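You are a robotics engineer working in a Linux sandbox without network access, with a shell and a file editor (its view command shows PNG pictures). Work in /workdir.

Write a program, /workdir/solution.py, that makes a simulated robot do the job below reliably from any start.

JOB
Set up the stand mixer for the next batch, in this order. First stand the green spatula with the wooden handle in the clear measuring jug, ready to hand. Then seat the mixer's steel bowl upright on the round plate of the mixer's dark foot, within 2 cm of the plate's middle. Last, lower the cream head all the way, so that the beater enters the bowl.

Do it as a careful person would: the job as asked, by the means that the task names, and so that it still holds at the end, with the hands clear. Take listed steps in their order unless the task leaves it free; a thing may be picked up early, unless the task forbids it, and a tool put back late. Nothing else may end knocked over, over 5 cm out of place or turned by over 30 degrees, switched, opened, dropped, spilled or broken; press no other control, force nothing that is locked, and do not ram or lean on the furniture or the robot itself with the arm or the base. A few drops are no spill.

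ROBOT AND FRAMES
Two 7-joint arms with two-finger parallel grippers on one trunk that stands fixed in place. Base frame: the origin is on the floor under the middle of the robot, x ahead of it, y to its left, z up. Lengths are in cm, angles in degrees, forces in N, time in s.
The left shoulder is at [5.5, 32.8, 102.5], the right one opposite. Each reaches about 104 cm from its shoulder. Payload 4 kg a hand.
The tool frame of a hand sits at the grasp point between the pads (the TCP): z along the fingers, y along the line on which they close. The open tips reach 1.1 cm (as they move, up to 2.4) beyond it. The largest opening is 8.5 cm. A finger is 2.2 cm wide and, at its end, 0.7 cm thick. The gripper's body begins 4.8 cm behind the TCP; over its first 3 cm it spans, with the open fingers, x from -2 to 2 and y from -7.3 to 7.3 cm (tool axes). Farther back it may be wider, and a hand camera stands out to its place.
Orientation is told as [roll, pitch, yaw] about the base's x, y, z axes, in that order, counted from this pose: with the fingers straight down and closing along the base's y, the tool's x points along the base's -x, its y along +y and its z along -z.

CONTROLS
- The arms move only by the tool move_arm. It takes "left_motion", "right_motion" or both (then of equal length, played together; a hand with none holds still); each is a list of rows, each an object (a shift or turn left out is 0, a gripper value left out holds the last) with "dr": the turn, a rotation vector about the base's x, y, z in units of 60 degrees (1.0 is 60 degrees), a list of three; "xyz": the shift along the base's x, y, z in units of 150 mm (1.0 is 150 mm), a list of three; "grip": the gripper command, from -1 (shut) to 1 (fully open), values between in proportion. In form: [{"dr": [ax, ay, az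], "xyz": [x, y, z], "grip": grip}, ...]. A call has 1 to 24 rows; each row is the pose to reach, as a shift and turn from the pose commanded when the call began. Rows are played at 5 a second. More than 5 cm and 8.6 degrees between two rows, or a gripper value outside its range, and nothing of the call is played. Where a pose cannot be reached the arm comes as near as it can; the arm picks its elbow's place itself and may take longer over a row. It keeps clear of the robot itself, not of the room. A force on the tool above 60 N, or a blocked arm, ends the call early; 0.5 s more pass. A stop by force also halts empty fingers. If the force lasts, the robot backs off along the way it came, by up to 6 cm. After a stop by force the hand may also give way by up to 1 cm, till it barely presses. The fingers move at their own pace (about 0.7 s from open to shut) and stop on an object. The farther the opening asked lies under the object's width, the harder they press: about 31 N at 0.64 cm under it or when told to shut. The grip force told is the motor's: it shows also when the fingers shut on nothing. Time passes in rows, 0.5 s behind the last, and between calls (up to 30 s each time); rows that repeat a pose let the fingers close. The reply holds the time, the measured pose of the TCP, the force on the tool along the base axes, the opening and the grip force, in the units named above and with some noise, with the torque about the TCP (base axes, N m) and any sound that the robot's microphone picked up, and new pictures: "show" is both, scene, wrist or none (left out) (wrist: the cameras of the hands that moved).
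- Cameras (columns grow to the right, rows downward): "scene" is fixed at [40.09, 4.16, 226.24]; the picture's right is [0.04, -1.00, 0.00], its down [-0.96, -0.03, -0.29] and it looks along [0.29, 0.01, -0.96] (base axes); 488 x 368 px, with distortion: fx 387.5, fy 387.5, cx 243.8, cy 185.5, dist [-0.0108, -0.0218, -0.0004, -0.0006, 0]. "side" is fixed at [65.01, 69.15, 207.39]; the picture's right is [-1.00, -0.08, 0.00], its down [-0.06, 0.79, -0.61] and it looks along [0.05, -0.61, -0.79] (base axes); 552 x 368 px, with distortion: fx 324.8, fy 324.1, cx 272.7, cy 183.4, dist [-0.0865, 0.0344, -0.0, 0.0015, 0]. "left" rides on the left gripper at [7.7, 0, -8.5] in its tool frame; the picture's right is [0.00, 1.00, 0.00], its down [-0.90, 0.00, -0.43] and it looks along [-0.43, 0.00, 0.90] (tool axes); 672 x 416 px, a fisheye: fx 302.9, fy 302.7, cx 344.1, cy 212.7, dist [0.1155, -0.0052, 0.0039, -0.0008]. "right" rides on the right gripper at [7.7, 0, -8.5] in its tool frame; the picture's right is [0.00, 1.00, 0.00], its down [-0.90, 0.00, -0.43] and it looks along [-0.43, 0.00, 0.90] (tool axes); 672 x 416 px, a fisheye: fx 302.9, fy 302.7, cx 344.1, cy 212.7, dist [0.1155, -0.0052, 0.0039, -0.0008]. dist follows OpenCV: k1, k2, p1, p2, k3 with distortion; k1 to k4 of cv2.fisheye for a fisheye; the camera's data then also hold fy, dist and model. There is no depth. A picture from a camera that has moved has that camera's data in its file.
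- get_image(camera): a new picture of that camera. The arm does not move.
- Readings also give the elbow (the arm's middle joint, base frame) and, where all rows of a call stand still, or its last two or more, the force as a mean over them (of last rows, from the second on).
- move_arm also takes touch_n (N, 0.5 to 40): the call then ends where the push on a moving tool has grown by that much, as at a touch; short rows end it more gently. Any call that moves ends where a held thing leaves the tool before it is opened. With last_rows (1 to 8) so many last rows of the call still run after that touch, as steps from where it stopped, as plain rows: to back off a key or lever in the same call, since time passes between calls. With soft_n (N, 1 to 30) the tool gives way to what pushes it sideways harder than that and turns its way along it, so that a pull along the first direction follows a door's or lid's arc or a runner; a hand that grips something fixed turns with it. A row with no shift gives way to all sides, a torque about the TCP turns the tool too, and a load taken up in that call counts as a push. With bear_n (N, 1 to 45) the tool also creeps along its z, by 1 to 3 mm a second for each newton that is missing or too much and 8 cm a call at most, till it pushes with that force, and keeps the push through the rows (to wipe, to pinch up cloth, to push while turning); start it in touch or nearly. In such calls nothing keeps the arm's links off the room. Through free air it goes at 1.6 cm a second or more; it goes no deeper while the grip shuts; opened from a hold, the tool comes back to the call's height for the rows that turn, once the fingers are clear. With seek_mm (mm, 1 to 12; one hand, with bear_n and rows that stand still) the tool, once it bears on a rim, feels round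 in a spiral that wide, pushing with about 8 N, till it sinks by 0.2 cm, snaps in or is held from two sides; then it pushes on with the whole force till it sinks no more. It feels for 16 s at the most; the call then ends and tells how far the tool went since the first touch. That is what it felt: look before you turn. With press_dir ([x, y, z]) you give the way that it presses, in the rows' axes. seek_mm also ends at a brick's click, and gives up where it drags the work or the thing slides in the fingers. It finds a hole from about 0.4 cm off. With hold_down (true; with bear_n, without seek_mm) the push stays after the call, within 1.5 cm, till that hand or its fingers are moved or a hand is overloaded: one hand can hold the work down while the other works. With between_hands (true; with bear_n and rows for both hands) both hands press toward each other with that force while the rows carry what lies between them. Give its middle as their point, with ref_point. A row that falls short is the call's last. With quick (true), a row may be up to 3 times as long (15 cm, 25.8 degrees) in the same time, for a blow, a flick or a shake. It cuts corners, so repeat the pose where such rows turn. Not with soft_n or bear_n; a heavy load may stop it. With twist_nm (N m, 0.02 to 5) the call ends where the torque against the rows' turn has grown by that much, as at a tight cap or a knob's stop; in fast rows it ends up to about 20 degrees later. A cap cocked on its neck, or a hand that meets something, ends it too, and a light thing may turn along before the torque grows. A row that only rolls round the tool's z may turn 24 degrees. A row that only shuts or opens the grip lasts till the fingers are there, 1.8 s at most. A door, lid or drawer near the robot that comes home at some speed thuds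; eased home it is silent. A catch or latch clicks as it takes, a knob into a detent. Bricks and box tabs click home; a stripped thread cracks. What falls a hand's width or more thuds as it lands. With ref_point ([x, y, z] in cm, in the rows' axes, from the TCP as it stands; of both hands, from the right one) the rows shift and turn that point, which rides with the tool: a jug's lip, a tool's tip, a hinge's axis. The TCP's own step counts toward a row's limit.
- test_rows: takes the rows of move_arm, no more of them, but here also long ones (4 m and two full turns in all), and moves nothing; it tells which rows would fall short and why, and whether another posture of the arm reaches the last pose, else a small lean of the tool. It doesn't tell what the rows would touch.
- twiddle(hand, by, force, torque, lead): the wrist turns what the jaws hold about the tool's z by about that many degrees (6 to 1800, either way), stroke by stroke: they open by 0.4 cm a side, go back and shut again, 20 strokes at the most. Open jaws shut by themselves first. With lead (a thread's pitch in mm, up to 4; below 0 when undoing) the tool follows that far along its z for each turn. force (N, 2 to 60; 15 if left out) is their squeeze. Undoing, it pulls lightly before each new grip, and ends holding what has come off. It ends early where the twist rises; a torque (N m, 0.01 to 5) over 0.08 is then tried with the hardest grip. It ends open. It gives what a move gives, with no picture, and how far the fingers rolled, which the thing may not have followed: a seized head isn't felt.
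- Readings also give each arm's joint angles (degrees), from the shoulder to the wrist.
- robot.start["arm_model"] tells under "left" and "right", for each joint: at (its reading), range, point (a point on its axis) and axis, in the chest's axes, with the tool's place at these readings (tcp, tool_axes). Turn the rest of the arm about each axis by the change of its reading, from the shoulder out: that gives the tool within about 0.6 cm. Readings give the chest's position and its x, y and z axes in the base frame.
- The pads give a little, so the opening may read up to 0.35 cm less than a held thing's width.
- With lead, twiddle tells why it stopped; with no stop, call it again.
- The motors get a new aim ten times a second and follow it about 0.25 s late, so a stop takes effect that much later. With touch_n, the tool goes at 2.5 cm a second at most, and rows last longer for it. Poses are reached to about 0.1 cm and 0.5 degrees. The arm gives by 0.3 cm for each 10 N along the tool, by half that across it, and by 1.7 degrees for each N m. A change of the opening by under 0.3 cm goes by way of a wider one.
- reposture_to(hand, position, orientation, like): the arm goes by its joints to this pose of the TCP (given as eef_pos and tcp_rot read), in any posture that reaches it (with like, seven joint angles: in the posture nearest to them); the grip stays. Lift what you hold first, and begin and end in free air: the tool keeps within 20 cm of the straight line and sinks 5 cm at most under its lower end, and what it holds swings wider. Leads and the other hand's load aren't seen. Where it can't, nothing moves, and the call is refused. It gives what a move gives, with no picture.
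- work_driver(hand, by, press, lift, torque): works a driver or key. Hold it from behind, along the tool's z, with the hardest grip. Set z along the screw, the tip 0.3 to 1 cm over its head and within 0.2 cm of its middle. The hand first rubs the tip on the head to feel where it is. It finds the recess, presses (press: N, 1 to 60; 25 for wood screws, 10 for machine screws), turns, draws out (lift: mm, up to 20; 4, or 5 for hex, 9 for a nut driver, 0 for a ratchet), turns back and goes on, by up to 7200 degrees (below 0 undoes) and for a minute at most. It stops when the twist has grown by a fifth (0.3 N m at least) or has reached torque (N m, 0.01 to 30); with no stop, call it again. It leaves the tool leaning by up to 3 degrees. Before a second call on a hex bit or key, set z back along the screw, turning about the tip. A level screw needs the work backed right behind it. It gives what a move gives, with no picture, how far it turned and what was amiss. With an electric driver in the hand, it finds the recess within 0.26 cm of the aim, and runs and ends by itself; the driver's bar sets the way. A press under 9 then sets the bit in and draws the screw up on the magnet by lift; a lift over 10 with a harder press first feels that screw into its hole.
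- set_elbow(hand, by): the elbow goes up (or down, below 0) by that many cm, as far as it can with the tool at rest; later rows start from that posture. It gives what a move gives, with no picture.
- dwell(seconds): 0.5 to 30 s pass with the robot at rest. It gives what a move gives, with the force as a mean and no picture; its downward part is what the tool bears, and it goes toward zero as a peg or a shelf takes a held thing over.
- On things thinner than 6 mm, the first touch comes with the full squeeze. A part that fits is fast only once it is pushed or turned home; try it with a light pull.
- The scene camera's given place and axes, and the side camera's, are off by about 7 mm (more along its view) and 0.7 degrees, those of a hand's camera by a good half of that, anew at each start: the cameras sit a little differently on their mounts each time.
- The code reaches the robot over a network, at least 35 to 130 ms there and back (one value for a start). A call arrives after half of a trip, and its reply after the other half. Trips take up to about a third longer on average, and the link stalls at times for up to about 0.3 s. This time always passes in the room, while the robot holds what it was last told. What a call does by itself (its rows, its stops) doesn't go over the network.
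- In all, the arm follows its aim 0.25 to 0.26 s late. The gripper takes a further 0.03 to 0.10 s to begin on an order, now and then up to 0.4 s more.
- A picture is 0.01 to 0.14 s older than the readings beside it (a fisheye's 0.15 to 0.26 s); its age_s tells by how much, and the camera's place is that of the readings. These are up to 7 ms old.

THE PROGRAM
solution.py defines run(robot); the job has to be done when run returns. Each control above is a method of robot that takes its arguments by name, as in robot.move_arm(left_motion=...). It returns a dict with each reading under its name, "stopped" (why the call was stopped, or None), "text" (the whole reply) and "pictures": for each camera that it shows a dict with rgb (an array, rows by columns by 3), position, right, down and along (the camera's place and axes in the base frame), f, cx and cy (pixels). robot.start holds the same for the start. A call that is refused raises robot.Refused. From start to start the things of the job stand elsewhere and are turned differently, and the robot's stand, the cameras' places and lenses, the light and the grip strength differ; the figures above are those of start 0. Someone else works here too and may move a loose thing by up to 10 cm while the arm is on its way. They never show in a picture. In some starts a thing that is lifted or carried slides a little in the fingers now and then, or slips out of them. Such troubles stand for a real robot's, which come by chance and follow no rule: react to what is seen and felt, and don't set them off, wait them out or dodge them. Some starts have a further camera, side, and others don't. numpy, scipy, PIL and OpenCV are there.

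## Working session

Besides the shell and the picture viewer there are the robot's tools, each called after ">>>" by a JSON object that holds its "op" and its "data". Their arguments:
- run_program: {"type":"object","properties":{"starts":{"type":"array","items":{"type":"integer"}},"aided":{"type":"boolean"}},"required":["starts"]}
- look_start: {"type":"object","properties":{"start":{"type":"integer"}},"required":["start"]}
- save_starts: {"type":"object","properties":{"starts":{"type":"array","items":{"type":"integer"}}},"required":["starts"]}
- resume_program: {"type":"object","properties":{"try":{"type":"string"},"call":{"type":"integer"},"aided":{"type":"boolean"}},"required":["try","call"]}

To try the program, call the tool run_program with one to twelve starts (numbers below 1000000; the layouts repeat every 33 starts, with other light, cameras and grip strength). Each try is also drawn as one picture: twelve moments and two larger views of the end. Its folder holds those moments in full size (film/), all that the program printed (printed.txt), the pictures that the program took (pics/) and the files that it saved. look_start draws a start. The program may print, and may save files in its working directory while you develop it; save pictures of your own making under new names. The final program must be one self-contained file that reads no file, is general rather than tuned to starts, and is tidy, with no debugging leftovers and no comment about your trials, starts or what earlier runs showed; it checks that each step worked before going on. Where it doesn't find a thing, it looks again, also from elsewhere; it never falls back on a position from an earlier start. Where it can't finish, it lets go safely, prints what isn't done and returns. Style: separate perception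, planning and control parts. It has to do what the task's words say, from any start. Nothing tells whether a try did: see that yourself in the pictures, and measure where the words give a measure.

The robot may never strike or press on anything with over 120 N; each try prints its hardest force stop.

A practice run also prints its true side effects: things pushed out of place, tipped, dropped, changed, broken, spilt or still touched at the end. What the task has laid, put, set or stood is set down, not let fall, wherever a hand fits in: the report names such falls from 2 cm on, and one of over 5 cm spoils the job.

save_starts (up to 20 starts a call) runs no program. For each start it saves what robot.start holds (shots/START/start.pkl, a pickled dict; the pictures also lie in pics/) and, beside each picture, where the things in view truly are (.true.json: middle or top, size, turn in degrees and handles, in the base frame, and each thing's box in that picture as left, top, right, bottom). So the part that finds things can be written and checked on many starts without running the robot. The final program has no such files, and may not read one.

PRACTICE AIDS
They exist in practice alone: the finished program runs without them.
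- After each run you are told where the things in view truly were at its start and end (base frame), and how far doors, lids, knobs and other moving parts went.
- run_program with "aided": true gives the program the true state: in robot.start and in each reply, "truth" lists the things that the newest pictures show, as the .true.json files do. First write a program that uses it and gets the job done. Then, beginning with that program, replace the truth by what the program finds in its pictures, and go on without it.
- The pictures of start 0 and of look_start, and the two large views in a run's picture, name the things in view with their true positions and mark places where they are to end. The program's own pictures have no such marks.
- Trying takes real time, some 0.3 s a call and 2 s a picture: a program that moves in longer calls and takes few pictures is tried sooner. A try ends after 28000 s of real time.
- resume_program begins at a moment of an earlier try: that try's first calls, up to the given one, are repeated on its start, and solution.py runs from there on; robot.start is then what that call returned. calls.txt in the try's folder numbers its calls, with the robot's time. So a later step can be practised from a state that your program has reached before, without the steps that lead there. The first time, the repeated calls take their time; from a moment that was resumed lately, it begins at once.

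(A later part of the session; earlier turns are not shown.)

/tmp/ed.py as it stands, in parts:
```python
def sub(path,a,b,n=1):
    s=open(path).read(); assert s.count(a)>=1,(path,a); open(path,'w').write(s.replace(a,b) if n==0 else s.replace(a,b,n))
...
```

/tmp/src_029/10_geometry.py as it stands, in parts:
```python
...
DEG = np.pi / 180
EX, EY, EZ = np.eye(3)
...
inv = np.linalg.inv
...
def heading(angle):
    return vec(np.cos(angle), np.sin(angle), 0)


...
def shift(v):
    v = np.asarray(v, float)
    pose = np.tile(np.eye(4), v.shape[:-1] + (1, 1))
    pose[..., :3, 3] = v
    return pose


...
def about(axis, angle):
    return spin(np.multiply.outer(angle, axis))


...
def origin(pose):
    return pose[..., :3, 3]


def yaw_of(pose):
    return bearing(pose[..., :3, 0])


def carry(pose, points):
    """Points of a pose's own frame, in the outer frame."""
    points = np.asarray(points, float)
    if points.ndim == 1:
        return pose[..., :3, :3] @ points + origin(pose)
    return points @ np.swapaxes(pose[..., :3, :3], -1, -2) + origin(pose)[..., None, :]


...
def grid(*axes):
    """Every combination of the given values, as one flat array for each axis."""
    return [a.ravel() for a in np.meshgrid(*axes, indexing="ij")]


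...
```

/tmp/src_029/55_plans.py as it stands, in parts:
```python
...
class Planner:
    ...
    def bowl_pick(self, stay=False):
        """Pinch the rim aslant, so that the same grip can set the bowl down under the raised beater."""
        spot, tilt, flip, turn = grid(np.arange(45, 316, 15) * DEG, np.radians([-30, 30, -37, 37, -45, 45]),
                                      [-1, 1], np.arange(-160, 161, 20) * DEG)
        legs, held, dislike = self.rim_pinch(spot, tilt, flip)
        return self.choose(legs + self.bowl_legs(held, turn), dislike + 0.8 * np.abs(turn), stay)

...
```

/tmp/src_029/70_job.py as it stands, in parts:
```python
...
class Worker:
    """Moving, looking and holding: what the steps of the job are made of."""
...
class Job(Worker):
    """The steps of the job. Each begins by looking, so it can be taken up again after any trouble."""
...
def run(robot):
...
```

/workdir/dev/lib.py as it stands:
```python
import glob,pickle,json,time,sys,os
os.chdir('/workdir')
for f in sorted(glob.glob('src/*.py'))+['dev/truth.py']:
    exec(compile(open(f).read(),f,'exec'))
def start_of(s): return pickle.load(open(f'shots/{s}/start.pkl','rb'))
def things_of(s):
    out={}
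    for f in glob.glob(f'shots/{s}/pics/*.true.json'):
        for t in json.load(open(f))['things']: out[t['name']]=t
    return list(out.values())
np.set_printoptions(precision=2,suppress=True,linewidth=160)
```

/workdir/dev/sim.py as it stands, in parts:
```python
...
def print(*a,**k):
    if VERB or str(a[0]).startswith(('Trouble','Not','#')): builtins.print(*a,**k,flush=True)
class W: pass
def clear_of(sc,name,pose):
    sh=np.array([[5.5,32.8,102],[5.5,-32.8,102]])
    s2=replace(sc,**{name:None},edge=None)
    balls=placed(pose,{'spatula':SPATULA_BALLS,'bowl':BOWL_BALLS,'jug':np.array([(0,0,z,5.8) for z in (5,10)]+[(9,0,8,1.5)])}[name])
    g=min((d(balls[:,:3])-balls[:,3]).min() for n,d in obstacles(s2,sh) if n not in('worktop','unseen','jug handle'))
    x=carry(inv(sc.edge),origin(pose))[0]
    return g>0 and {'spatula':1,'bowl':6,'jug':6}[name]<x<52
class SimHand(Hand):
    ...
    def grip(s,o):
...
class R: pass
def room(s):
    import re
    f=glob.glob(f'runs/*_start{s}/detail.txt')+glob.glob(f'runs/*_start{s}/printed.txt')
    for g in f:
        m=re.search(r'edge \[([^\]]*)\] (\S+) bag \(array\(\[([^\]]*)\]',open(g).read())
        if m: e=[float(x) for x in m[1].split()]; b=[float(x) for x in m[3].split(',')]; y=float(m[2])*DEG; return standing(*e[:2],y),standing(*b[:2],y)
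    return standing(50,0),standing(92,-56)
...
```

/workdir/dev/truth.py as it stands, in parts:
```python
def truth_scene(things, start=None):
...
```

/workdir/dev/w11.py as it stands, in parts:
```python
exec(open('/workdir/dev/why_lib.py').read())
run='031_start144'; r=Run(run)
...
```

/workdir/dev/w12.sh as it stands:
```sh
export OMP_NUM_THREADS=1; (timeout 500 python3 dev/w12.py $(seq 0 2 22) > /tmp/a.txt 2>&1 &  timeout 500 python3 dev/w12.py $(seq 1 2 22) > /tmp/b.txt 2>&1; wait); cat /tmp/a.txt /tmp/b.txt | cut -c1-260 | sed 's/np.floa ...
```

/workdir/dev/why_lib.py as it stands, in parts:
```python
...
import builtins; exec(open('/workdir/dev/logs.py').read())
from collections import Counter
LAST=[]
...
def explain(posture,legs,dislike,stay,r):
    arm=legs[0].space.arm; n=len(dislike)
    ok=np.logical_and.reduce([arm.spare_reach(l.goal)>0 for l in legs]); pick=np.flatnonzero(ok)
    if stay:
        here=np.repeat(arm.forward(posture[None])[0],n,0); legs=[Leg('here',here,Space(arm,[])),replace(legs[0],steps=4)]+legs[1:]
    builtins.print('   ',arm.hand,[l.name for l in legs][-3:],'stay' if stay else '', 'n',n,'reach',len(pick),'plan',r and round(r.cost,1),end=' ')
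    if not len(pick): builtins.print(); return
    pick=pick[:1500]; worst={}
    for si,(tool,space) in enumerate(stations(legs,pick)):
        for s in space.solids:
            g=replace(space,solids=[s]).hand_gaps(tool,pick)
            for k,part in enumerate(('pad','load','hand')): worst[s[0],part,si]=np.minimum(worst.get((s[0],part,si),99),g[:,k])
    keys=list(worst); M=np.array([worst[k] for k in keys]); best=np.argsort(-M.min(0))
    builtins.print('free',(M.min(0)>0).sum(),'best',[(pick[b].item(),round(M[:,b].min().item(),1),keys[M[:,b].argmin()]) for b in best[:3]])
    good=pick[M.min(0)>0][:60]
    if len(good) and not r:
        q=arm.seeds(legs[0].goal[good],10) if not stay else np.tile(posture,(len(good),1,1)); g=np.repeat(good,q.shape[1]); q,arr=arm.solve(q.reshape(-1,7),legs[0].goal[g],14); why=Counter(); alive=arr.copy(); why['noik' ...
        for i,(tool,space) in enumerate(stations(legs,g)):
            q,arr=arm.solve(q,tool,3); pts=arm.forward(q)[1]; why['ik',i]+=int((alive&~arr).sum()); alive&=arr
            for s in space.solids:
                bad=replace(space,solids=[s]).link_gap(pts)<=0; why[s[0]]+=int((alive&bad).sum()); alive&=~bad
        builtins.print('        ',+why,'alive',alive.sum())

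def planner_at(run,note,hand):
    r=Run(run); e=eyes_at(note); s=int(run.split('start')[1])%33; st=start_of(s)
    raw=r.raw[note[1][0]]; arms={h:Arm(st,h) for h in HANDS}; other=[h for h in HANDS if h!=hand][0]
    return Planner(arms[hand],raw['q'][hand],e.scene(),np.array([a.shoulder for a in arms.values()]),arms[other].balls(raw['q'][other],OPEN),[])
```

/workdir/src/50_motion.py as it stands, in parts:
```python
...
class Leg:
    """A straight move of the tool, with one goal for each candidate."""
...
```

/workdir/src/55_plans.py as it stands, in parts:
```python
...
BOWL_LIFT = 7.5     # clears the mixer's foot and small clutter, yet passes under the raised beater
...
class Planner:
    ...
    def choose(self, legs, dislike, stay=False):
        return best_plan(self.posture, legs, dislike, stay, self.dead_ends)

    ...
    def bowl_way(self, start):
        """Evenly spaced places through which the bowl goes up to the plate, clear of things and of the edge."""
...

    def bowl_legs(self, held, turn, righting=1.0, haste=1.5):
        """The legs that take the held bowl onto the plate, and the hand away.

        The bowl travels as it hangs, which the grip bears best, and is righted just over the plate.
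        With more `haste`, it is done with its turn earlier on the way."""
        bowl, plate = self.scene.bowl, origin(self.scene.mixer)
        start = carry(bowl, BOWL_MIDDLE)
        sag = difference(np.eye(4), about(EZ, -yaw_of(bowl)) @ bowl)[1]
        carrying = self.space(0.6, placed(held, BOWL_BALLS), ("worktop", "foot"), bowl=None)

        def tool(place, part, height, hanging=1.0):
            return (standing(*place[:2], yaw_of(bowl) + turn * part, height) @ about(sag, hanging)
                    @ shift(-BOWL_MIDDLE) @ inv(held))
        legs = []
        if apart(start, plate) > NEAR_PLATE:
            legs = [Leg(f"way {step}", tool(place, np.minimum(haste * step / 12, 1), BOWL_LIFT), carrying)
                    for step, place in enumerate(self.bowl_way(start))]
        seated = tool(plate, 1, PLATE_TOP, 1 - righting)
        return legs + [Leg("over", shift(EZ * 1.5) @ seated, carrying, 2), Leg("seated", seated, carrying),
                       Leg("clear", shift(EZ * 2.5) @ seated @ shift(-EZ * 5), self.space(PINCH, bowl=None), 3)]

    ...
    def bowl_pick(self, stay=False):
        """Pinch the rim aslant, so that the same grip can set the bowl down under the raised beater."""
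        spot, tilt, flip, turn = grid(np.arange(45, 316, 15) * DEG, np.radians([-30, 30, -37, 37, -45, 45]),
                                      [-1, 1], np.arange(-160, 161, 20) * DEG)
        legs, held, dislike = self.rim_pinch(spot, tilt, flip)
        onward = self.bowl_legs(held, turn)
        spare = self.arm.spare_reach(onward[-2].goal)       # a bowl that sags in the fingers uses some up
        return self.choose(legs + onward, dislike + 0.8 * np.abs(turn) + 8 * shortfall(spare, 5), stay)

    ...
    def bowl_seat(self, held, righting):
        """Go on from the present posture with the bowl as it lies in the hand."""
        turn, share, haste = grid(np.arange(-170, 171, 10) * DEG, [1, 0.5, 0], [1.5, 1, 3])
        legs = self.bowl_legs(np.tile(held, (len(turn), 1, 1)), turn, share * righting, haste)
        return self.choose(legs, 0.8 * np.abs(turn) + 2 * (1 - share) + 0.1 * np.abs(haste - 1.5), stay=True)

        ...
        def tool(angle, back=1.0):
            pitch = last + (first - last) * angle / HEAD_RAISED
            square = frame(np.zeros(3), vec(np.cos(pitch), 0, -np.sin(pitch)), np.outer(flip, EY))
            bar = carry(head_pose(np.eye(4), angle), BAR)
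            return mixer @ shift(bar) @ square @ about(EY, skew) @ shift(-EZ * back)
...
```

```bash
cd /workdir; cat > dev/w13.py <<'E'
__name__='x'
exec(open('/workdir/dev/sim.py').read())
Job.stand_spatula=Job.lower_head=lambda s:None
class G:
    def __init__(s,seed): s.r=np.random.default_rng(seed)
    def __getattr__(s,k): return getattr(s.r,k)
    def uniform(s,a,b): return s.r.uniform(9,12) if (a,b)==(2,12) else s.r.uniform(a,b)
for seed in map(int,sys.argv[1:]):
    s=seed%100
    robot=R(); robot.start=start_of(s); W.sc=truth_scene(things_of(s)); W.sc.edge,W.sc.bag=room(s)
    W.rng=G(seed); W.hold=None; W.steps=W.hops=0; W.sag=None; W.slip=W.mover=None; W.hang=0
    W.sc.spatula=shift(origin(W.sc.jug)+EZ*13)@about(EY,np.pi/2)
    if seed>100:
        while True:
            new=shift(heading(W.rng.uniform(0,7))*W.rng.uniform(0,10))@W.sc.bowl@about(EZ,W.rng.normal()*.2)
            if clear_of(W.sc,'bowl',new): break
        W.sc.bowl=new
    print('# seed',seed,origin(W.sc.bowl).round(),end=' '); run(robot); print('#')
E
cat > dev/w13.sh <<'E'
export OMP_NUM_THREADS=1; (timeout 550 python3 dev/w13.py 12 112 212 312 412 512 20 120 220 17 117 > /tmp/a.txt 2>&1 &  timeout 550 python3 dev/w13.py 612 712 812 912 7 107 207 307 8 108 22 122 > /tmp/b.txt 2>&1; wait); cat /tmp/a.txt /tmp/b.txt | sed "s/Trouble: the bowl can't be brought to the plate with this grip./X/; s/# back bowl straight [0-9.]*//" | tr '\n' ' ' | sed 's/# seed/\nseed/g; s/# //g' | cut -c1-220; echo
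E
for v in "0 * shortfall(spare, 3)" "8 * shortfall(spare, 3)"; do sed -i "s/[0-9]* \* shortfall(spare, [0-9.]*)/$v/" src/55_plans.py; echo "== $v"; bash dev/w13.sh; done
```

```text
== 0 * shortfall(spare, 3)

seed 12 [64. 30. 90.] left tilt 37 
seed 112 [70. 36. 90.] left tilt 37 
seed 212 [62. 28. 90.] right tilt 37 
seed 312 [61. 28. 90.] right tilt 37 
seed 412 [65. 25. 90.] left tilt 37 
seed 512 [67. 39. 90.] left tilt 37 
seed 20 [57. 23. 90.] left tilt 30 
seed 120 [57. 23. 90.] left tilt 30 
seed 220 [58. 23. 90.] left tilt 30 
seed 17 [74. 29. 90.] left tilt 30 
seed 117 [76. 28. 90.] left tilt 30 
seed 612 [65. 33. 90.] left tilt 37 
seed 712 [63. 31. 90.] left tilt 37 
seed 812 [62. 27. 90.] right tilt 37 
seed 912 [66. 32. 90.] left tilt 37 
seed 7 [73. 34. 90.] left tilt 30 
seed 107 [72. 29. 90.] left tilt 30 
seed 207 [71. 39. 90.] left tilt 30 
seed 307 [71. 28. 90.] Trouble: neither hand can get at the bowl. Trouble: neither hand can get at the bowl. Trouble: neither hand can get at the bowl. Trouble: neither hand can get at the bowl. Trouble: neither hand can
seed 8 [60. 37. 90.] left tilt 30 
seed 108 [66. 35. 90.] left tilt 30 
seed 22 [68. 24. 90.] left tilt 30 
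seed 122 [70. 23. 90.] left tilt 30 

== 8 * shortfall(spare, 3)

seed 12 [64. 30. 90.] right tilt 37  X left tilt 37 
seed 112 [70. 36. 90.] left tilt 37 
seed 212 [62. 28. 90.] right tilt 37 
seed 312 [61. 28. 90.] right tilt 37 
seed 412 [65. 25. 90.] right tilt 37 
seed 512 [67. 39. 90.] left tilt 37 
seed 20 [57. 23. 90.] left tilt 30 
seed 120 [57. 23. 90.] left tilt 30 
seed 220 [58. 23. 90.] left tilt 30 
seed 17 [74. 29. 90.] left tilt 30 
seed 117 [76. 28. 90.] left tilt 30 
seed 612 [65. 33. 90.] left tilt 37 
seed 712 [63. 31. 90.] right tilt 37  X right tilt 37  X left tilt 37 
seed 812 [62. 27. 90.] right tilt 37 
seed 912 [66. 32. 90.] left tilt 37 
seed 7 [73. 34. 90.] left tilt 30 
seed 107 [72. 29. 90.] left tilt 30 
seed 207 [71. 39. 90.] left tilt 30 
seed 307 [71. 28. 90.] Trouble: neither hand can get at the bowl. Trouble: neither hand can get at the bowl. Trouble: neither hand can get at the bowl. Trouble: neither hand can get at the bowl. Trouble: neither hand can
seed 8 [60. 37. 90.] left tilt 30 
seed 108 [66. 35. 90.] left tilt 30 
seed 22 [68. 24. 90.] left tilt 30 
seed 122 [70. 23. 90.] left tilt 30 
```

```bash
cd /workdir; cp /tmp/src_029/55_plans.py /tmp/src_029/40_kinematics.py /tmp/src_029/50_motion.py src/; sed -i 's/arm.spare_reach(l.goal)>0 for/arm.reaches(l.goal) for/' dev/why_lib.py; diff -r src /tmp/src_029; sed -i 's/W.rng.uniform(0,10))@W.sc.bowl/W.rng.uniform(5,10))@W.sc.bowl/; s/^class G:/ATTEMPTS=4\nclass G:/' dev/w13.py
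cat > dev/w13.sh <<'E'
export OMP_NUM_THREADS=1; (timeout 570 python3 dev/w13.py $(for k in $1; do seq $((k*100)) 2 $((k*100+22)); done) > /tmp/a.txt 2>&1 &  timeout 570 python3 dev/w13.py $(for k in $1; do seq $((k*100+1)) 2 $((k*100+22)); done) > /tmp/b.txt 2>&1; wait); cat /tmp/a.txt /tmp/b.txt | sed "s/Trouble: the bowl can't be brought to the plate with this grip./X/; s/Trouble: neither hand can get at the bowl./NONE/; s/# back bowl straight [0-9.]*//" | tr '\n' ' ' | sed 's/# seed/\nseed/g; s/# //g' | cut -c1-220 > /tmp/c.txt; grep -c seed /tmp/c.txt; grep 'X\|NONE\|Trouble\|Not' /tmp/c.txt
E
bash dev/w13.sh "2 3 4 5 6 7 8 9"
```

```text
184
```

```bash
cd /workdir; cat > dev/w14.py <<'E'
__name__='x'
exec(open('/workdir/dev/sim.py').read())
src=open('/workdir/dev/why_lib.py').read(); exec(src[src.index('from collections'):src.index('def planner_at')])
Job.stand_spatula=Job.lower_head=lambda s:None
ATTEMPTS=1
def bh(self,name,costs):
    print('#',costs)
    if np.isinf(min(costs)):
        for l in LAST[-2:]: explain(*l)
    raise SystemExit
Worker.best_hand=bh
for seed in (307,):
    s=seed%100
    robot=R(); robot.start=start_of(s); W.sc=truth_scene(things_of(s)); W.sc.edge,W.sc.bag=room(s)
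    W.rng=np.random.default_rng(seed); W.hold=None; W.steps=W.hops=0; W.sag=None; W.slip=W.mover=None; W.hang=0
    W.sc.spatula=shift(origin(W.sc.jug)+EZ*13)@about(EY,np.pi/2)
    while True:
        new=shift(heading(W.rng.uniform(0,7))*W.rng.uniform(0,10))@W.sc.bowl@about(EZ,W.rng.normal()*.2)
        if clear_of(W.sc,'bowl',new): break
    W.sc.bowl=new; print('#',carry(inv(W.sc.mixer),origin(new)),yaw_of(new)/DEG); run(robot)
E
OMP_NUM_THREADS=1 python3 dev/w14.py
```

```text
# [33.3   2.82  0.  ] 4.169702300570061
# [inf, inf]
    left ['over', 'seated', 'clear']  n 3876 reach 538 plan None free 0 best [(435, -0.3, ('head', 'load', 4)), (520, -0.3, ('head', 'load', 4)), (2644, -0.3, ('head', 'load', 4))]
    right ['over', 'seated', 'clear']  n 3876 reach 0 plan None 
```

```bash
cd /workdir; python3 - <<'E'
exec(open('/tmp/ed.py').read())
p='src/55_plans.py'
sub(p,'''    def bowl_legs(self, held, turn, righting=1.0, haste=1.5):''','''    def bowl_legs(self, held, turn, low, righting=1.0, haste=1.5):''')
sub(p,'''        With more `haste`, it is done with its turn earlier on the way."""''','''        With `low` it sets out low, from under the head; with more `haste` it is done with its turn earlier."""''')
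sub(p,'''            legs = [Leg(f"way {step}", tool(place, np.minimum(haste * step / 12, 1), BOWL_LIFT), carrying)
                    for step, place in enumerate(self.bowl_way(start))]''','''            for step, place in enumerate(self.bowl_way(start)):
                height = BOWL_LIFT - low * max(5 - 2.5 * step, 0)
                legs.append(Leg(f"way {step}", tool(place, np.minimum(haste * step / 12, 1), height), carrying))''')
sub(p,'''        spot, tilt, flip, turn = grid(np.arange(45, 316, 15) * DEG, np.radians([-30, 30, -37, 37, -45, 45]),
                                      [-1, 1], np.arange(-160, 161, 20) * DEG)''','''        spot, tilt, flip, turn, low = grid(np.arange(45, 316, 15) * DEG, np.radians([-30, 30, -37, 37, -45, 45]),
                                           [-1, 1], np.arange(-160, 161, 20) * DEG, [0, 1])''')
sub(p,'''self.bowl_legs(held, turn), dislike + 0.8 * np.abs(turn), stay)''','''self.bowl_legs(held, turn, low), dislike + 0.8 * np.abs(turn) + 9 * low, stay)''')
sub(p,'''        turn, share, haste = grid(np.arange(-170, 171, 10) * DEG, [1, 0.5, 0], [1.5, 1, 3])
        legs = self.bowl_legs(np.tile(held, (len(turn), 1, 1)), turn, share * righting, haste)
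        return self.choose(legs, 0.8 * np.abs(turn) + 2 * (1 - share) + 0.1 * np.abs(haste - 1.5), stay=True)''','''        turn, low, share, haste = grid(np.arange(-170, 171, 10) * DEG, [0, 1], [1, 0.5, 0], [1.5, 1, 3])
        legs = self.bowl_legs(np.tile(held, (len(turn), 1, 1)), turn, low, share * righting, haste)
        return self.choose(legs, 0.8 * np.abs(turn) + 9 * low + 2 * (1 - share) + 0.1 * np.abs(haste - 1.5), stay=True)''')
E
grep -n "def standing" -A4 src/20_shapes.py; sed -i 's/^def bh.*/def bh_(self,name,costs):/; s/^Worker.best_hand=bh//; s/^ATTEMPTS=1/ATTEMPTS=4/' dev/w14.py; OMP_NUM_THREADS=1 python3 dev/w14.py; echo;  bash dev/w12.sh
```

```text
31:def standing(x, y, yaw=0.0, height=0.0):
32-    """The pose of a thing that stands level on, or `height` over, the worktop."""
33-    return shift(vec(x, y, WORKTOP + height)) @ about(EZ, yaw)
34-
35-
# [33.3   2.82  0.  ] 4.169702300570061
# left tilt 30 
# seed 0 [81. 34. 90.] [78.  5. 90.] 0 # [4.6 inf] left stretch [66. 66.] tilt 30 sagged [2.6 1.8 1.9]
# seed 2 [61. 28. 90.] [78.  0. 90.] 0 # [4.7 6.5] left stretch [50. 68.] tilt 30 sagged [2.6 1.8 1.8]
# seed 4 [71. 25. 90.] [72. -1. 90.] 0 # [4.4 9.7] left stretch [58. 64.] tilt 30 sagged [2.5 1.7 1.9]
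# seed 6 [74. 25. 90.] [78.  0. 90.] 0 # [ 4.4 11.8] left stretch [61. 68.] tilt 30 sagged [2.6 1.7 1.8]
# seed 8 [60. 37. 90.] [73.  5. 90.] 0 # [ 4.6 11.4] left stretch [46. 70.] tilt 30 sagged [2.7 3.7 4.9]
# seed 10 [ 61. -22.  90.] [ 61. -69.  90.] 37 # [inf 3.5] right stretch [56. 56.] tilt 30 sagged [0.8 1.2 1.9]
# seed 12 [64. 30. 90.] [82. -9. 90.] 85 # [5.7 7.6] left stretch [48. 72.] tilt 37 sagged [1.5 2.7 inf]
# seed 14 [86. 34. 90.] [78.  5. 90.] 0 # [5.6 inf] left stretch [65. 67.] tilt 37 sagged [1.7 1.5 1.7]
# seed 16 [73. 25. 90.] [73. -5. 90.] 0 # [ 4.4 11.4] left stretch [60. 65.] tilt 30 sagged [2.5 1.7 1.9]
# seed 18 [66. 27. 90.] [78.  0. 90.] 0 # [4.4 7.1] left stretch [54. 68.] tilt 30 sagged [2.6 1.8 1.8]
# seed 20 [57. 23. 90.] [86. 14. 90.] -83 # [3.8 inf] left stretch [44. 70.] tilt 30 sagged [1.1 1.3 2.1]
# seed 22 [68. 24. 90.] [69. -1. 90.] -1 # [4.2 7.3] left stretch [52. 70.] tilt 30 sagged [2.3 2.2 2.6]
# seed 1 [65. 27. 90.] [73.  0. 90.] 0 # [5.9 6.8] left stretch [49. 66.] tilt 30 sagged [3.9 3.7 4.2]
# seed 3 [79. 31. 90.] [75.  2. 90.] 5 # [4.1 inf] left stretch [62. 65.] tilt 30 sagged [2.4 2.  1.9]
# seed 5 [77. 27. 90.] [78.  0. 90.] 0 # [4.5 inf] left stretch [63. 68.] tilt 30 sagged [2.6 1.7 1.9]
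# seed 7 [73. 34. 90.] [74. -6. 90.] 91 # [3.9 inf] left stretch [58. 67.] tilt 30 sagged [1.1 1.1 2.6]
# seed 9 [61. 31. 90.] [78.  0. 90.] 0 # [4.7 7.4] left stretch [49. 68.] tilt 30 sagged [2.6 1.8 1.8]
# seed 11 [68. 29. 90.] [78.  0. 90.] 0 # [ 4.4 10.3] left stretch [55. 67.] tilt 30 sagged [2.5 1.8 1.8]
# seed 13 [70. 33. 90.] [78.  5. 90.] 0 # [ 4.4 20. ] left stretch [55. 66.] tilt 30 sagged [2.5 1.7 1.8]
# seed 15 [66. 27. 90.] [73.  0. 90.] 0 # [4.3 7. ] left stretch [54. 64.] tilt 30 sagged [2.5 1.8 1.8]
# seed 17 [74. 29. 90.] [78. -7. 90.] 4 # [ 4.4 19.2] left stretch [57. 70.] tilt 30 sagged [2.2 2.  2. ]
# seed 19 [69. 26. 90.] [78.  0. 90.] 0 # [ 4.4 10.2] left stretch [56. 68.] tilt 30 sagged [2.5 1.8 1.8]
# seed 21 [64. 41. 90.] [78.  0. 90.] 0 # [4.7 inf] left stretch [50. 68.] tilt 30 sagged [2.5 1.9 1.9]
```

```bash
cd /workdir; cp /tmp/src_029/55_plans.py src/; diff -r src /tmp/src_029; cat src/20_shapes.py src/32_view.py
```

```text
# ======================================================================================
# Shapes of the things
# ======================================================================================

WORKTOP = 90.0

# Mixer: the origin is on the worktop under the plate's middle, x points to the column.
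PLATE_RADIUS, PLATE_TOP = 5.5, 4.05
HINGE = vec(20.5, 0, 23.2)
HEAD_RAISED = 50 * DEG
# Head: the origin is on the hinge, with the mixer's axes when it is down.
BAR = vec(-30.2, 0, 5.7)
BAR_HALF = 3.2

# Bowl and jug: the origin is under the middle, x points to the handle.
BOWL_RADIUS, BOWL_HEIGHT = 9.9, 15.1
BOWL_MIDDLE = EX * 0.9      # halfway from its axis to the middle of its outline with the handle
BELLY = EZ * 8.6            # the middle of its round lower part
PROPPED = 42 * DEG          # its tilt when it has tipped and rests on its handle
HANGING = 50 * DEG          # its tilt when it hangs freely by its lip
JUG_RADIUS, JUG_HEIGHT, JUG_FLOOR = 5.9, 14.6, 0.45
JUG_HANDLE = 10.4           # how far from its axis the handle reaches

# Spatula: the origin is in its middle, x points to the blade's tip, z out of its flat side.
SPATULA_HALF, SPATULA_MID = 13.3, 0.65
SPATULA_TIP = EX * SPATULA_HALF


def standing(x, y, yaw=0.0, height=0.0):
    """The pose of a thing that stands level on, or `height` over, the worktop."""
    return shift(vec(x, y, WORKTOP + height)) @ about(EZ, yaw)


def head_pose(mixer, angle):
    return mixer @ shift(HINGE) @ about(EY, angle)


def off_centre(bowl, mixer):
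    return apart(carry(bowl, BOWL_MIDDLE), origin(mixer))


def leans(bowl):
    return bowl[2, 2] < np.cos(15 * DEG)


def righted(bowl):
    """The pose of the bowl after it has rocked upright on its belly."""
    return shift(carry(bowl, BELLY)) @ about(EZ, yaw_of(bowl)) @ shift(-BELLY)


def is_seated(bowl, mixer, tolerance):
    """Whether the bowl is upright on the plate, with its axis and its outline's middle within the tolerance."""
    middles = carry(bowl, np.outer([0, 2], BOWL_MIDDLE))
    return apart(middles, origin(mixer)).max() < tolerance and bowl[2, 2] > np.cos(6 * DEG)


def stands_in(spatula, jug):
    """Whether the spatula stands with its blade down in the jug."""
    tip = carry(spatula, SPATULA_TIP)
    return apart(tip, origin(jug)) < JUG_RADIUS and tip[2] < WORKTOP + 4 and spatula[2, 0] < -0.7


@dataclass
class Scene:
    """What is known of the workplace. None stands for a thing that hasn't been found."""
    mixer: np.ndarray = None
    head_angle: float = HEAD_RAISED
    bowl: np.ndarray = None
    jug: np.ndarray = None
    jug_berth: float = JUG_HANDLE   # the clear handle hardly shows, so the arms keep this far off all round
    spatula: np.ndarray = None
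    bag: np.ndarray = None
    edge: np.ndarray = None         # on the worktop's front edge, x pointing across the worktop


# ======================================================================================
# Perception: pictures
# ======================================================================================

def sample(image, pixels):
    """The image's values at a two-dimensional array of pixel places."""
    pixels = pixels.astype(np.float32)
    return cv2.remap(image, pixels[..., 0], pixels[..., 1], cv2.INTER_LINEAR, borderMode=cv2.BORDER_REPLICATE)


class View:
    """One picture, with its camera's data and a mask of the pixels that the robot doesn't hide."""

    def __init__(self, camera, picture, arm_balls, opening=None):
        self.camera, self.picture = camera, picture
        self.nominal = frame(np.array(picture["position"]), np.array(picture["along"]), np.array(picture["right"]))
        rgb = np.asarray(picture["rgb"], np.float32)
        red, green, blue = np.moveaxis(np.log(cv2.GaussianBlur(rgb, (0, 0), 0.9) + 12), -1, 0)
        over_red, over_blue = green - red, green - blue
        over_red, over_blue = over_red - np.median(over_red), over_blue - np.median(over_blue)
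        self.light = np.log(cv2.GaussianBlur(rgb.mean(-1), (0, 0), 0.6) + 12)
        self.green = np.clip(np.minimum(over_red, over_blue), 0, 0.35)
        self.brown = np.clip(np.minimum(-1.5 * over_red, over_blue), 0, 0.4)
        self.yellow = np.clip(over_blue - over_red / 2, -0.2, 0.3)
        self.gaudy = (np.maximum(np.abs(over_red), np.abs(over_blue)) > 0.35).astype(np.float32)
        self.free = self.unhidden(arm_balls, opening)

    def project(self, local):
        """Pixels for points in the camera's frame."""
        data = self.picture
        k, (x, y, z) = data["dist"], np.moveaxis(local, -1, 0)
        if data["model"] == "fisheye":
            r = np.hypot(x, y) + 1e-9
            t = np.minimum(np.arctan2(r, z), 1.5)
            scale = t * np.polyval([k[3], k[2], k[1], k[0], 1], t * t) / r
            x, y = x * scale, y * scale
        else:
            x, y = x / np.maximum(z, 1), y / np.maximum(z, 1)
            r2 = np.minimum(x * x + y * y, 1.6)
            scale = np.polyval([k[4], k[1], k[0], 1], r2)
            x, y = (x * scale + 2 * k[2] * x * y + k[3] * (r2 + 2 * x * x),
                    y * scale + 2 * k[3] * x * y + k[2] * (r2 + 2 * y * y))
        return np.stack([data["f"] * x + data["cx"], data["fy"] * y + data["cy"]], -1)

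    def unhidden(self, arm_balls, opening):
        hidden = np.zeros(self.light.shape, np.uint8)
        pieces = [carry(inv(self.nominal), rounded([ball[:3]], ball[3])) for ball in arm_balls]
        pieces = [piece for piece in pieces if piece[:, 2].min() > 1]
        if opening is not None:
            to_camera = inv(shift(LENS) @ about(EY, -LENS_TILT) @ about(EZ, np.pi / 2))
            pieces += [carry(to_camera, np.vstack([piece, (piece + np.roll(piece, 2, 0)) / 2]))
                       for piece in finger_pieces(opening)]
        for piece in pieces:
            cv2.fillConvexPoly(hidden, cv2.convexHull(self.project(piece).clip(-3000, 3000).astype(np.int32)), 1)
        hidden = cv2.dilate(hidden, np.ones((3, 3) if opening is None else (17, 17), np.uint8))
        if opening is not None:
            column, row = np.meshgrid(*map(np.arange, hidden.shape[::-1]))
            hidden[np.hypot(column - self.picture["cx"], row - self.picture["cy"]) > 1.2 * self.picture["f"]] = 1
        return np.pad(1.0 - hidden[2:-2, 2:-2], 2).astype(np.float32)

    @cached_property
    def dark(self):
        """From -1 to 1: how much each pixel looks like the mixer's dark parts."""
        return np.clip((np.median(self.light[self.free > 0]) - 0.42 - self.light) / 0.2, -1, 1)

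    def strength(self, look, pixels):
        """How much each step along each row of pixels, from inside to outside, looks like that edge."""
        def rise(image):
            profile = sample(image, pixels)
            return np.roll(profile, -1, 1) - np.roll(profile, 1, 1)

        def crest():
            profile = sample(self.light, pixels)
            return 2 * profile - np.roll(profile, -2, 1) - np.roll(profile, 2, 1)
        contrast = {
            "dark": lambda: rise(self.light) / 0.15,
            "bright": lambda: -rise(self.light) / 0.15,
            "step": lambda: np.abs(rise(self.light)) / 0.08,
            "cream": lambda: np.hypot(rise(self.light), 3 * rise(self.yellow)) / 0.12,
            "green": lambda: -rise(self.green) / 0.08,
            "brown": lambda: -rise(self.brown) / 0.08,
            "line": lambda: np.hypot(rise(self.light), crest()) / 0.1,
            "thread": lambda: np.abs(crest()) / 0.08,
            "faint": lambda: np.hypot(rise(self.light), 0.7 * crest()) / 0.04,
        }[look]()
        return np.maximum(contrast, 0)


@dataclass
class Edges:
    """Points of a thing's outline in one view, and the edges found across the outline there."""
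    camera: str
    slopes: np.ndarray      # pixels that a point goes outward, by the thing's pose and the camera's
    offsets: np.ndarray     # pixels from each point to its edge
    weights: np.ndarray
    scale: np.ndarray       # pixels in a centimetre
    support: np.ndarray     # how much more of an edge there is at each point than beside it
    part: np.ndarray
    points: np.ndarray


def outline(view, eye, pose, model, blockers):
    """The thing's visible outline: points and directions in its own frame, and their pieces' numbers."""
    local_eye, found = carry(inv(pose), origin(eye)), []
    spacing = max(0.4, 3 * norm(local_eye) / view.picture["f"])
    for number, piece in enumerate(model):
        curve = piece.curve(local_eye)
        if len(curve) < 2:
            continue
        run = np.r_[0, np.cumsum(norm(np.diff(curve, axis=0)))]
        at = np.arange(spacing / 2, run[-1], spacing)
        index = np.searchsorted(run, at) - 1
        along = unit(curve[index + 1] - curve[index])
        points = curve[index] + along * (at - run[index])[:, None]
        seen = np.ones(len(points), bool)
        if piece.window:
            seen = piece.window.lets_see(local_eye, points)
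        others = [] if piece.window else [(pose, other) for other in model if other is not piece]
        for place, other in others + blockers:
            if not other.clear:
                seen &= ~other.blocks(carry(inv(place), origin(eye)), carry(inv(place) @ pose, points))
        found.append(np.c_[points, along, np.full(len(points), number)][seen])
    found = np.vstack(found + [np.empty((0, 7))])
    return found[:, :3], found[:, 3:6], found[:, 6].astype(int)


def find_edges(view, eye, pose, model, blockers, reach):
    """Look for the thing's edges within about `reach` cm of where this pose puts them."""
    points, along, part = outline(view, eye, pose, model, blockers)
    relative = inv(eye) @ pose
    local = carry(relative, points)
    pixels = view.project(local)
    seen = (sample(view.free, pixels[None])[0] > 0.5) & (local[:, 2] > 2) if len(points) else np.zeros(0, bool)
    if seen.sum() < 6:
        return None
    points, along, part, local, pixels = (values[seen] for values in (points, along, part, local, pixels))
    jacobian = np.stack([view.project(local + 0.01 * axis) - pixels for axis in np.eye(3)], -1) / 0.01
    tangent = unit((jacobian @ (along @ relative[:3, :3].T)[..., None])[..., 0])
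    normal = tangent[:, ::-1] * [-1, 1]
    outward = (normal[:, None] @ jacobian)[:, 0]
    own = outward @ relative[:3, :3]
    slopes = np.c_[own, np.cross(points, own), -outward, -np.cross(local, outward)]

    scale = view.picture["f"] / norm(local)
    width = np.maximum(reach * scale, 1.5)
    steps = np.arange(-int(2 * width.max()) - 9, int(2 * width.max()) + 10)
    rows = pixels[:, None] + steps[:, None] * normal[:, None]
    strength = np.zeros(rows.shape[:2])
    for number in np.unique(part):
        here = part == number
        strength[here] = np.mean([view.strength(model[number].look, rows[here] + aside * tangent[here, None])
                                  for aside in (-1, 0, 1)], 0)
    strength[:, :2] = strength[:, -2:] = 0
    strength *= sample(view.free, rows)
    before, after = np.roll(strength, 1, 1), np.roll(strength, -1, 1)
    peaks = np.where((strength >= before) & (strength > after), strength ** 2 / (1 + strength ** 2), 0)
    best = (peaks * np.exp(-0.5 * (steps / width[:, None]) ** 2)).argmax(1)
    at = np.arange(len(best)), best
    offsets = steps[best] + 0.5 * (after - before)[at] / (2 * strength - before - after + 1e-6)[at]

    near = np.maximum(1.3, 0.15 * scale)[:, None]
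    on, *beside = ((peaks * np.exp(-0.5 * ((steps - centre * near) / near) ** 2)).max(1) for centre in (0, -4, 4))
    return Edges(view.camera, slopes, offsets.clip(steps[0], steps[-1]), peaks[at], scale,
                 on - np.mean(beside, 0), part, points)


# ======================================================================================
# Perception: what is believed
# ======================================================================================

CAMERAS = ("scene", "side") + HANDS
SLOTS = {name: slice(6 * i, 6 * i + 6) for i, name in enumerate(CAMERAS + tuple(MODELS))}
LOOSE = np.array([4, 4, 0.1, 0.2 * DEG, 0.2 * DEG, 15 * DEG])
NUDGED = np.array([0.15, 0.15, 0, 0, 0, 0.2 * DEG])
DRIFT = np.array([0.03] * 3 + [0.03 * DEG] * 3)


@dataclass
class Belief:
    """The poses of the things and the errors of the cameras' mounts, with their joint covariance."""
    poses: dict
    covariance: np.ndarray
    head_angle: float = HEAD_RAISED
    surprise: float = 0.0       # by how many standard deviations the latest fit has changed it

    @classmethod
    def initial(cls):
        fixed, riding = [0.6, 0.6, 1.4] + [0.6 * DEG] * 3, [0.35, 0.35, 0.8] + [0.4 * DEG] * 3
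        spreads = np.concatenate([fixed, fixed, riding, riding] + [LOOSE] * len(MODELS))
        return cls({camera: np.eye(4) for camera in CAMERAS}, np.diag(spreads ** 2))

    def eye(self, view):
        return view.nominal @ self.poses[view.camera]

    def model(self, name):
        return mixer_model(self.head_angle) if name == "mixer" else MODELS.get(name, [])

    def placing(self, name, pose, spread=LOOSE, pivot=None):
        """The belief with this thing put anew, loose by `spread` in its own frame or the pivot's."""
        lever = np.eye(4) if pivot is None else inv(pose) @ pivot
        turn = lever[:3, :3]
        mapping = np.block([[turn, np.cross(origin(lever), turn.T).T], [np.zeros((3, 3)), turn]])
        covariance, slot = self.covariance.copy(), SLOTS[name]
        covariance[slot], covariance[:, slot] = 0, 0
        covariance[slot, slot] = mapping @ np.diag(np.square(spread)) @ mapping.T
        return replace(self, poses={**self.poses, name: pose}, covariance=covariance)

    def loosened(self, name):
        """The belief with a little more play for this thing and the cameras, so that it never sets hard."""
        play = np.zeros(len(self.covariance))
        play[:6 * len(CAMERAS)], play[SLOTS[name]] = np.tile(DRIFT, len(CAMERAS)), NUDGED
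        return replace(self, covariance=self.covariance + np.diag(play ** 2))

    def without(self, name):
        return replace(self, poses={key: pose for key, pose in self.poses.items() if key != name})

    def blockers(self, name):
        return [(pose, piece) for other, pose in self.poses.items() if other != name
                for piece in self.model(other) if not piece.clear]

    def sees(self, name, view, points):
        """The pixels of these points of the named thing, and whether each is in plain view."""
        eye = self.eye(view)
        local = (points - origin(eye)) @ eye[:3, :3]
        pixels = view.project(local)
        seen = (sample(view.free, pixels) > 0.5) & (local[..., 2] > 2)
        for pose, piece in self.blockers(name):
            seen[seen] = ~piece.blocks(carry(inv(pose), origin(eye)), carry(inv(pose), points[seen]))
        return pixels, seen

    def edges(self, name, views, reach):
        found = [find_edges(view, self.eye(view), self.poses[name], self.model(name), self.blockers(name), reach)
                 for view in views]
        return [edges for edges in found if edges]

    def support(self, name, views, first_piece=0):
        """From about 0 to 1: how well the views' edges bear out the thing's outline. Near views count most."""
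        total, weights = 0, 1
        for edges in self.edges(name, views, 0.2):
            counted = edges.support[edges.part >= first_piece]
            weight = np.median(edges.scale).clip(1, 8) / max(len(counted), 60)
            total, weights = total + weight * counted.sum(), weights + weight * len(counted)
        return total / weights

    def fitted(self, name, views, reaches=(1.6, 1.0, 0.6, 0.3, 0.2)):
        """The belief after drawing the thing's outline onto the edges of the views."""
        prior, state, now = inv(self.covariance), np.zeros(len(self.covariance)), self
        for reach in reaches:
            rows, offsets, weights, scales = [np.empty((0, len(state)))], [[]], [[]], [[]]
            for edges in now.edges(name, views, reach):
                row = np.zeros((len(edges.slopes), len(state)))
                row[:, SLOTS[name]], row[:, SLOTS[edges.camera]] = edges.slopes[:, :6], edges.slopes[:, 6:]
                error = np.hypot(0.6, (0.05 + 0.25 * reach) * edges.scale)
                rows.append(row)
                offsets.append(edges.offsets)
                weights.append(edges.weights * min(1, 40 / len(row)) / error ** 2)
                scales.append(np.maximum(0.5 * reach * edges.scale, 1))
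            rows, offsets, weights, scales = map(np.concatenate, (rows, offsets, weights, scales))
            step = np.zeros_like(state)
            for widening in (3, 1.5, 1):
                robust = weights / (1 + ((offsets - rows @ step) / (scales * widening)) ** 2)
                information = prior + rows.T @ (rows * robust[:, None])
                step = np.linalg.solve(information, rows.T @ (robust * offsets) - prior @ state)
            state = state + step
            poses = {key: pose @ shift(state[SLOTS[key]][:3]) @ spin(state[SLOTS[key]][3:])
                     for key, pose in self.poses.items()}
            now = Belief(poses, inv(information), self.head_angle, np.sqrt(state @ prior @ state))
        return now
```

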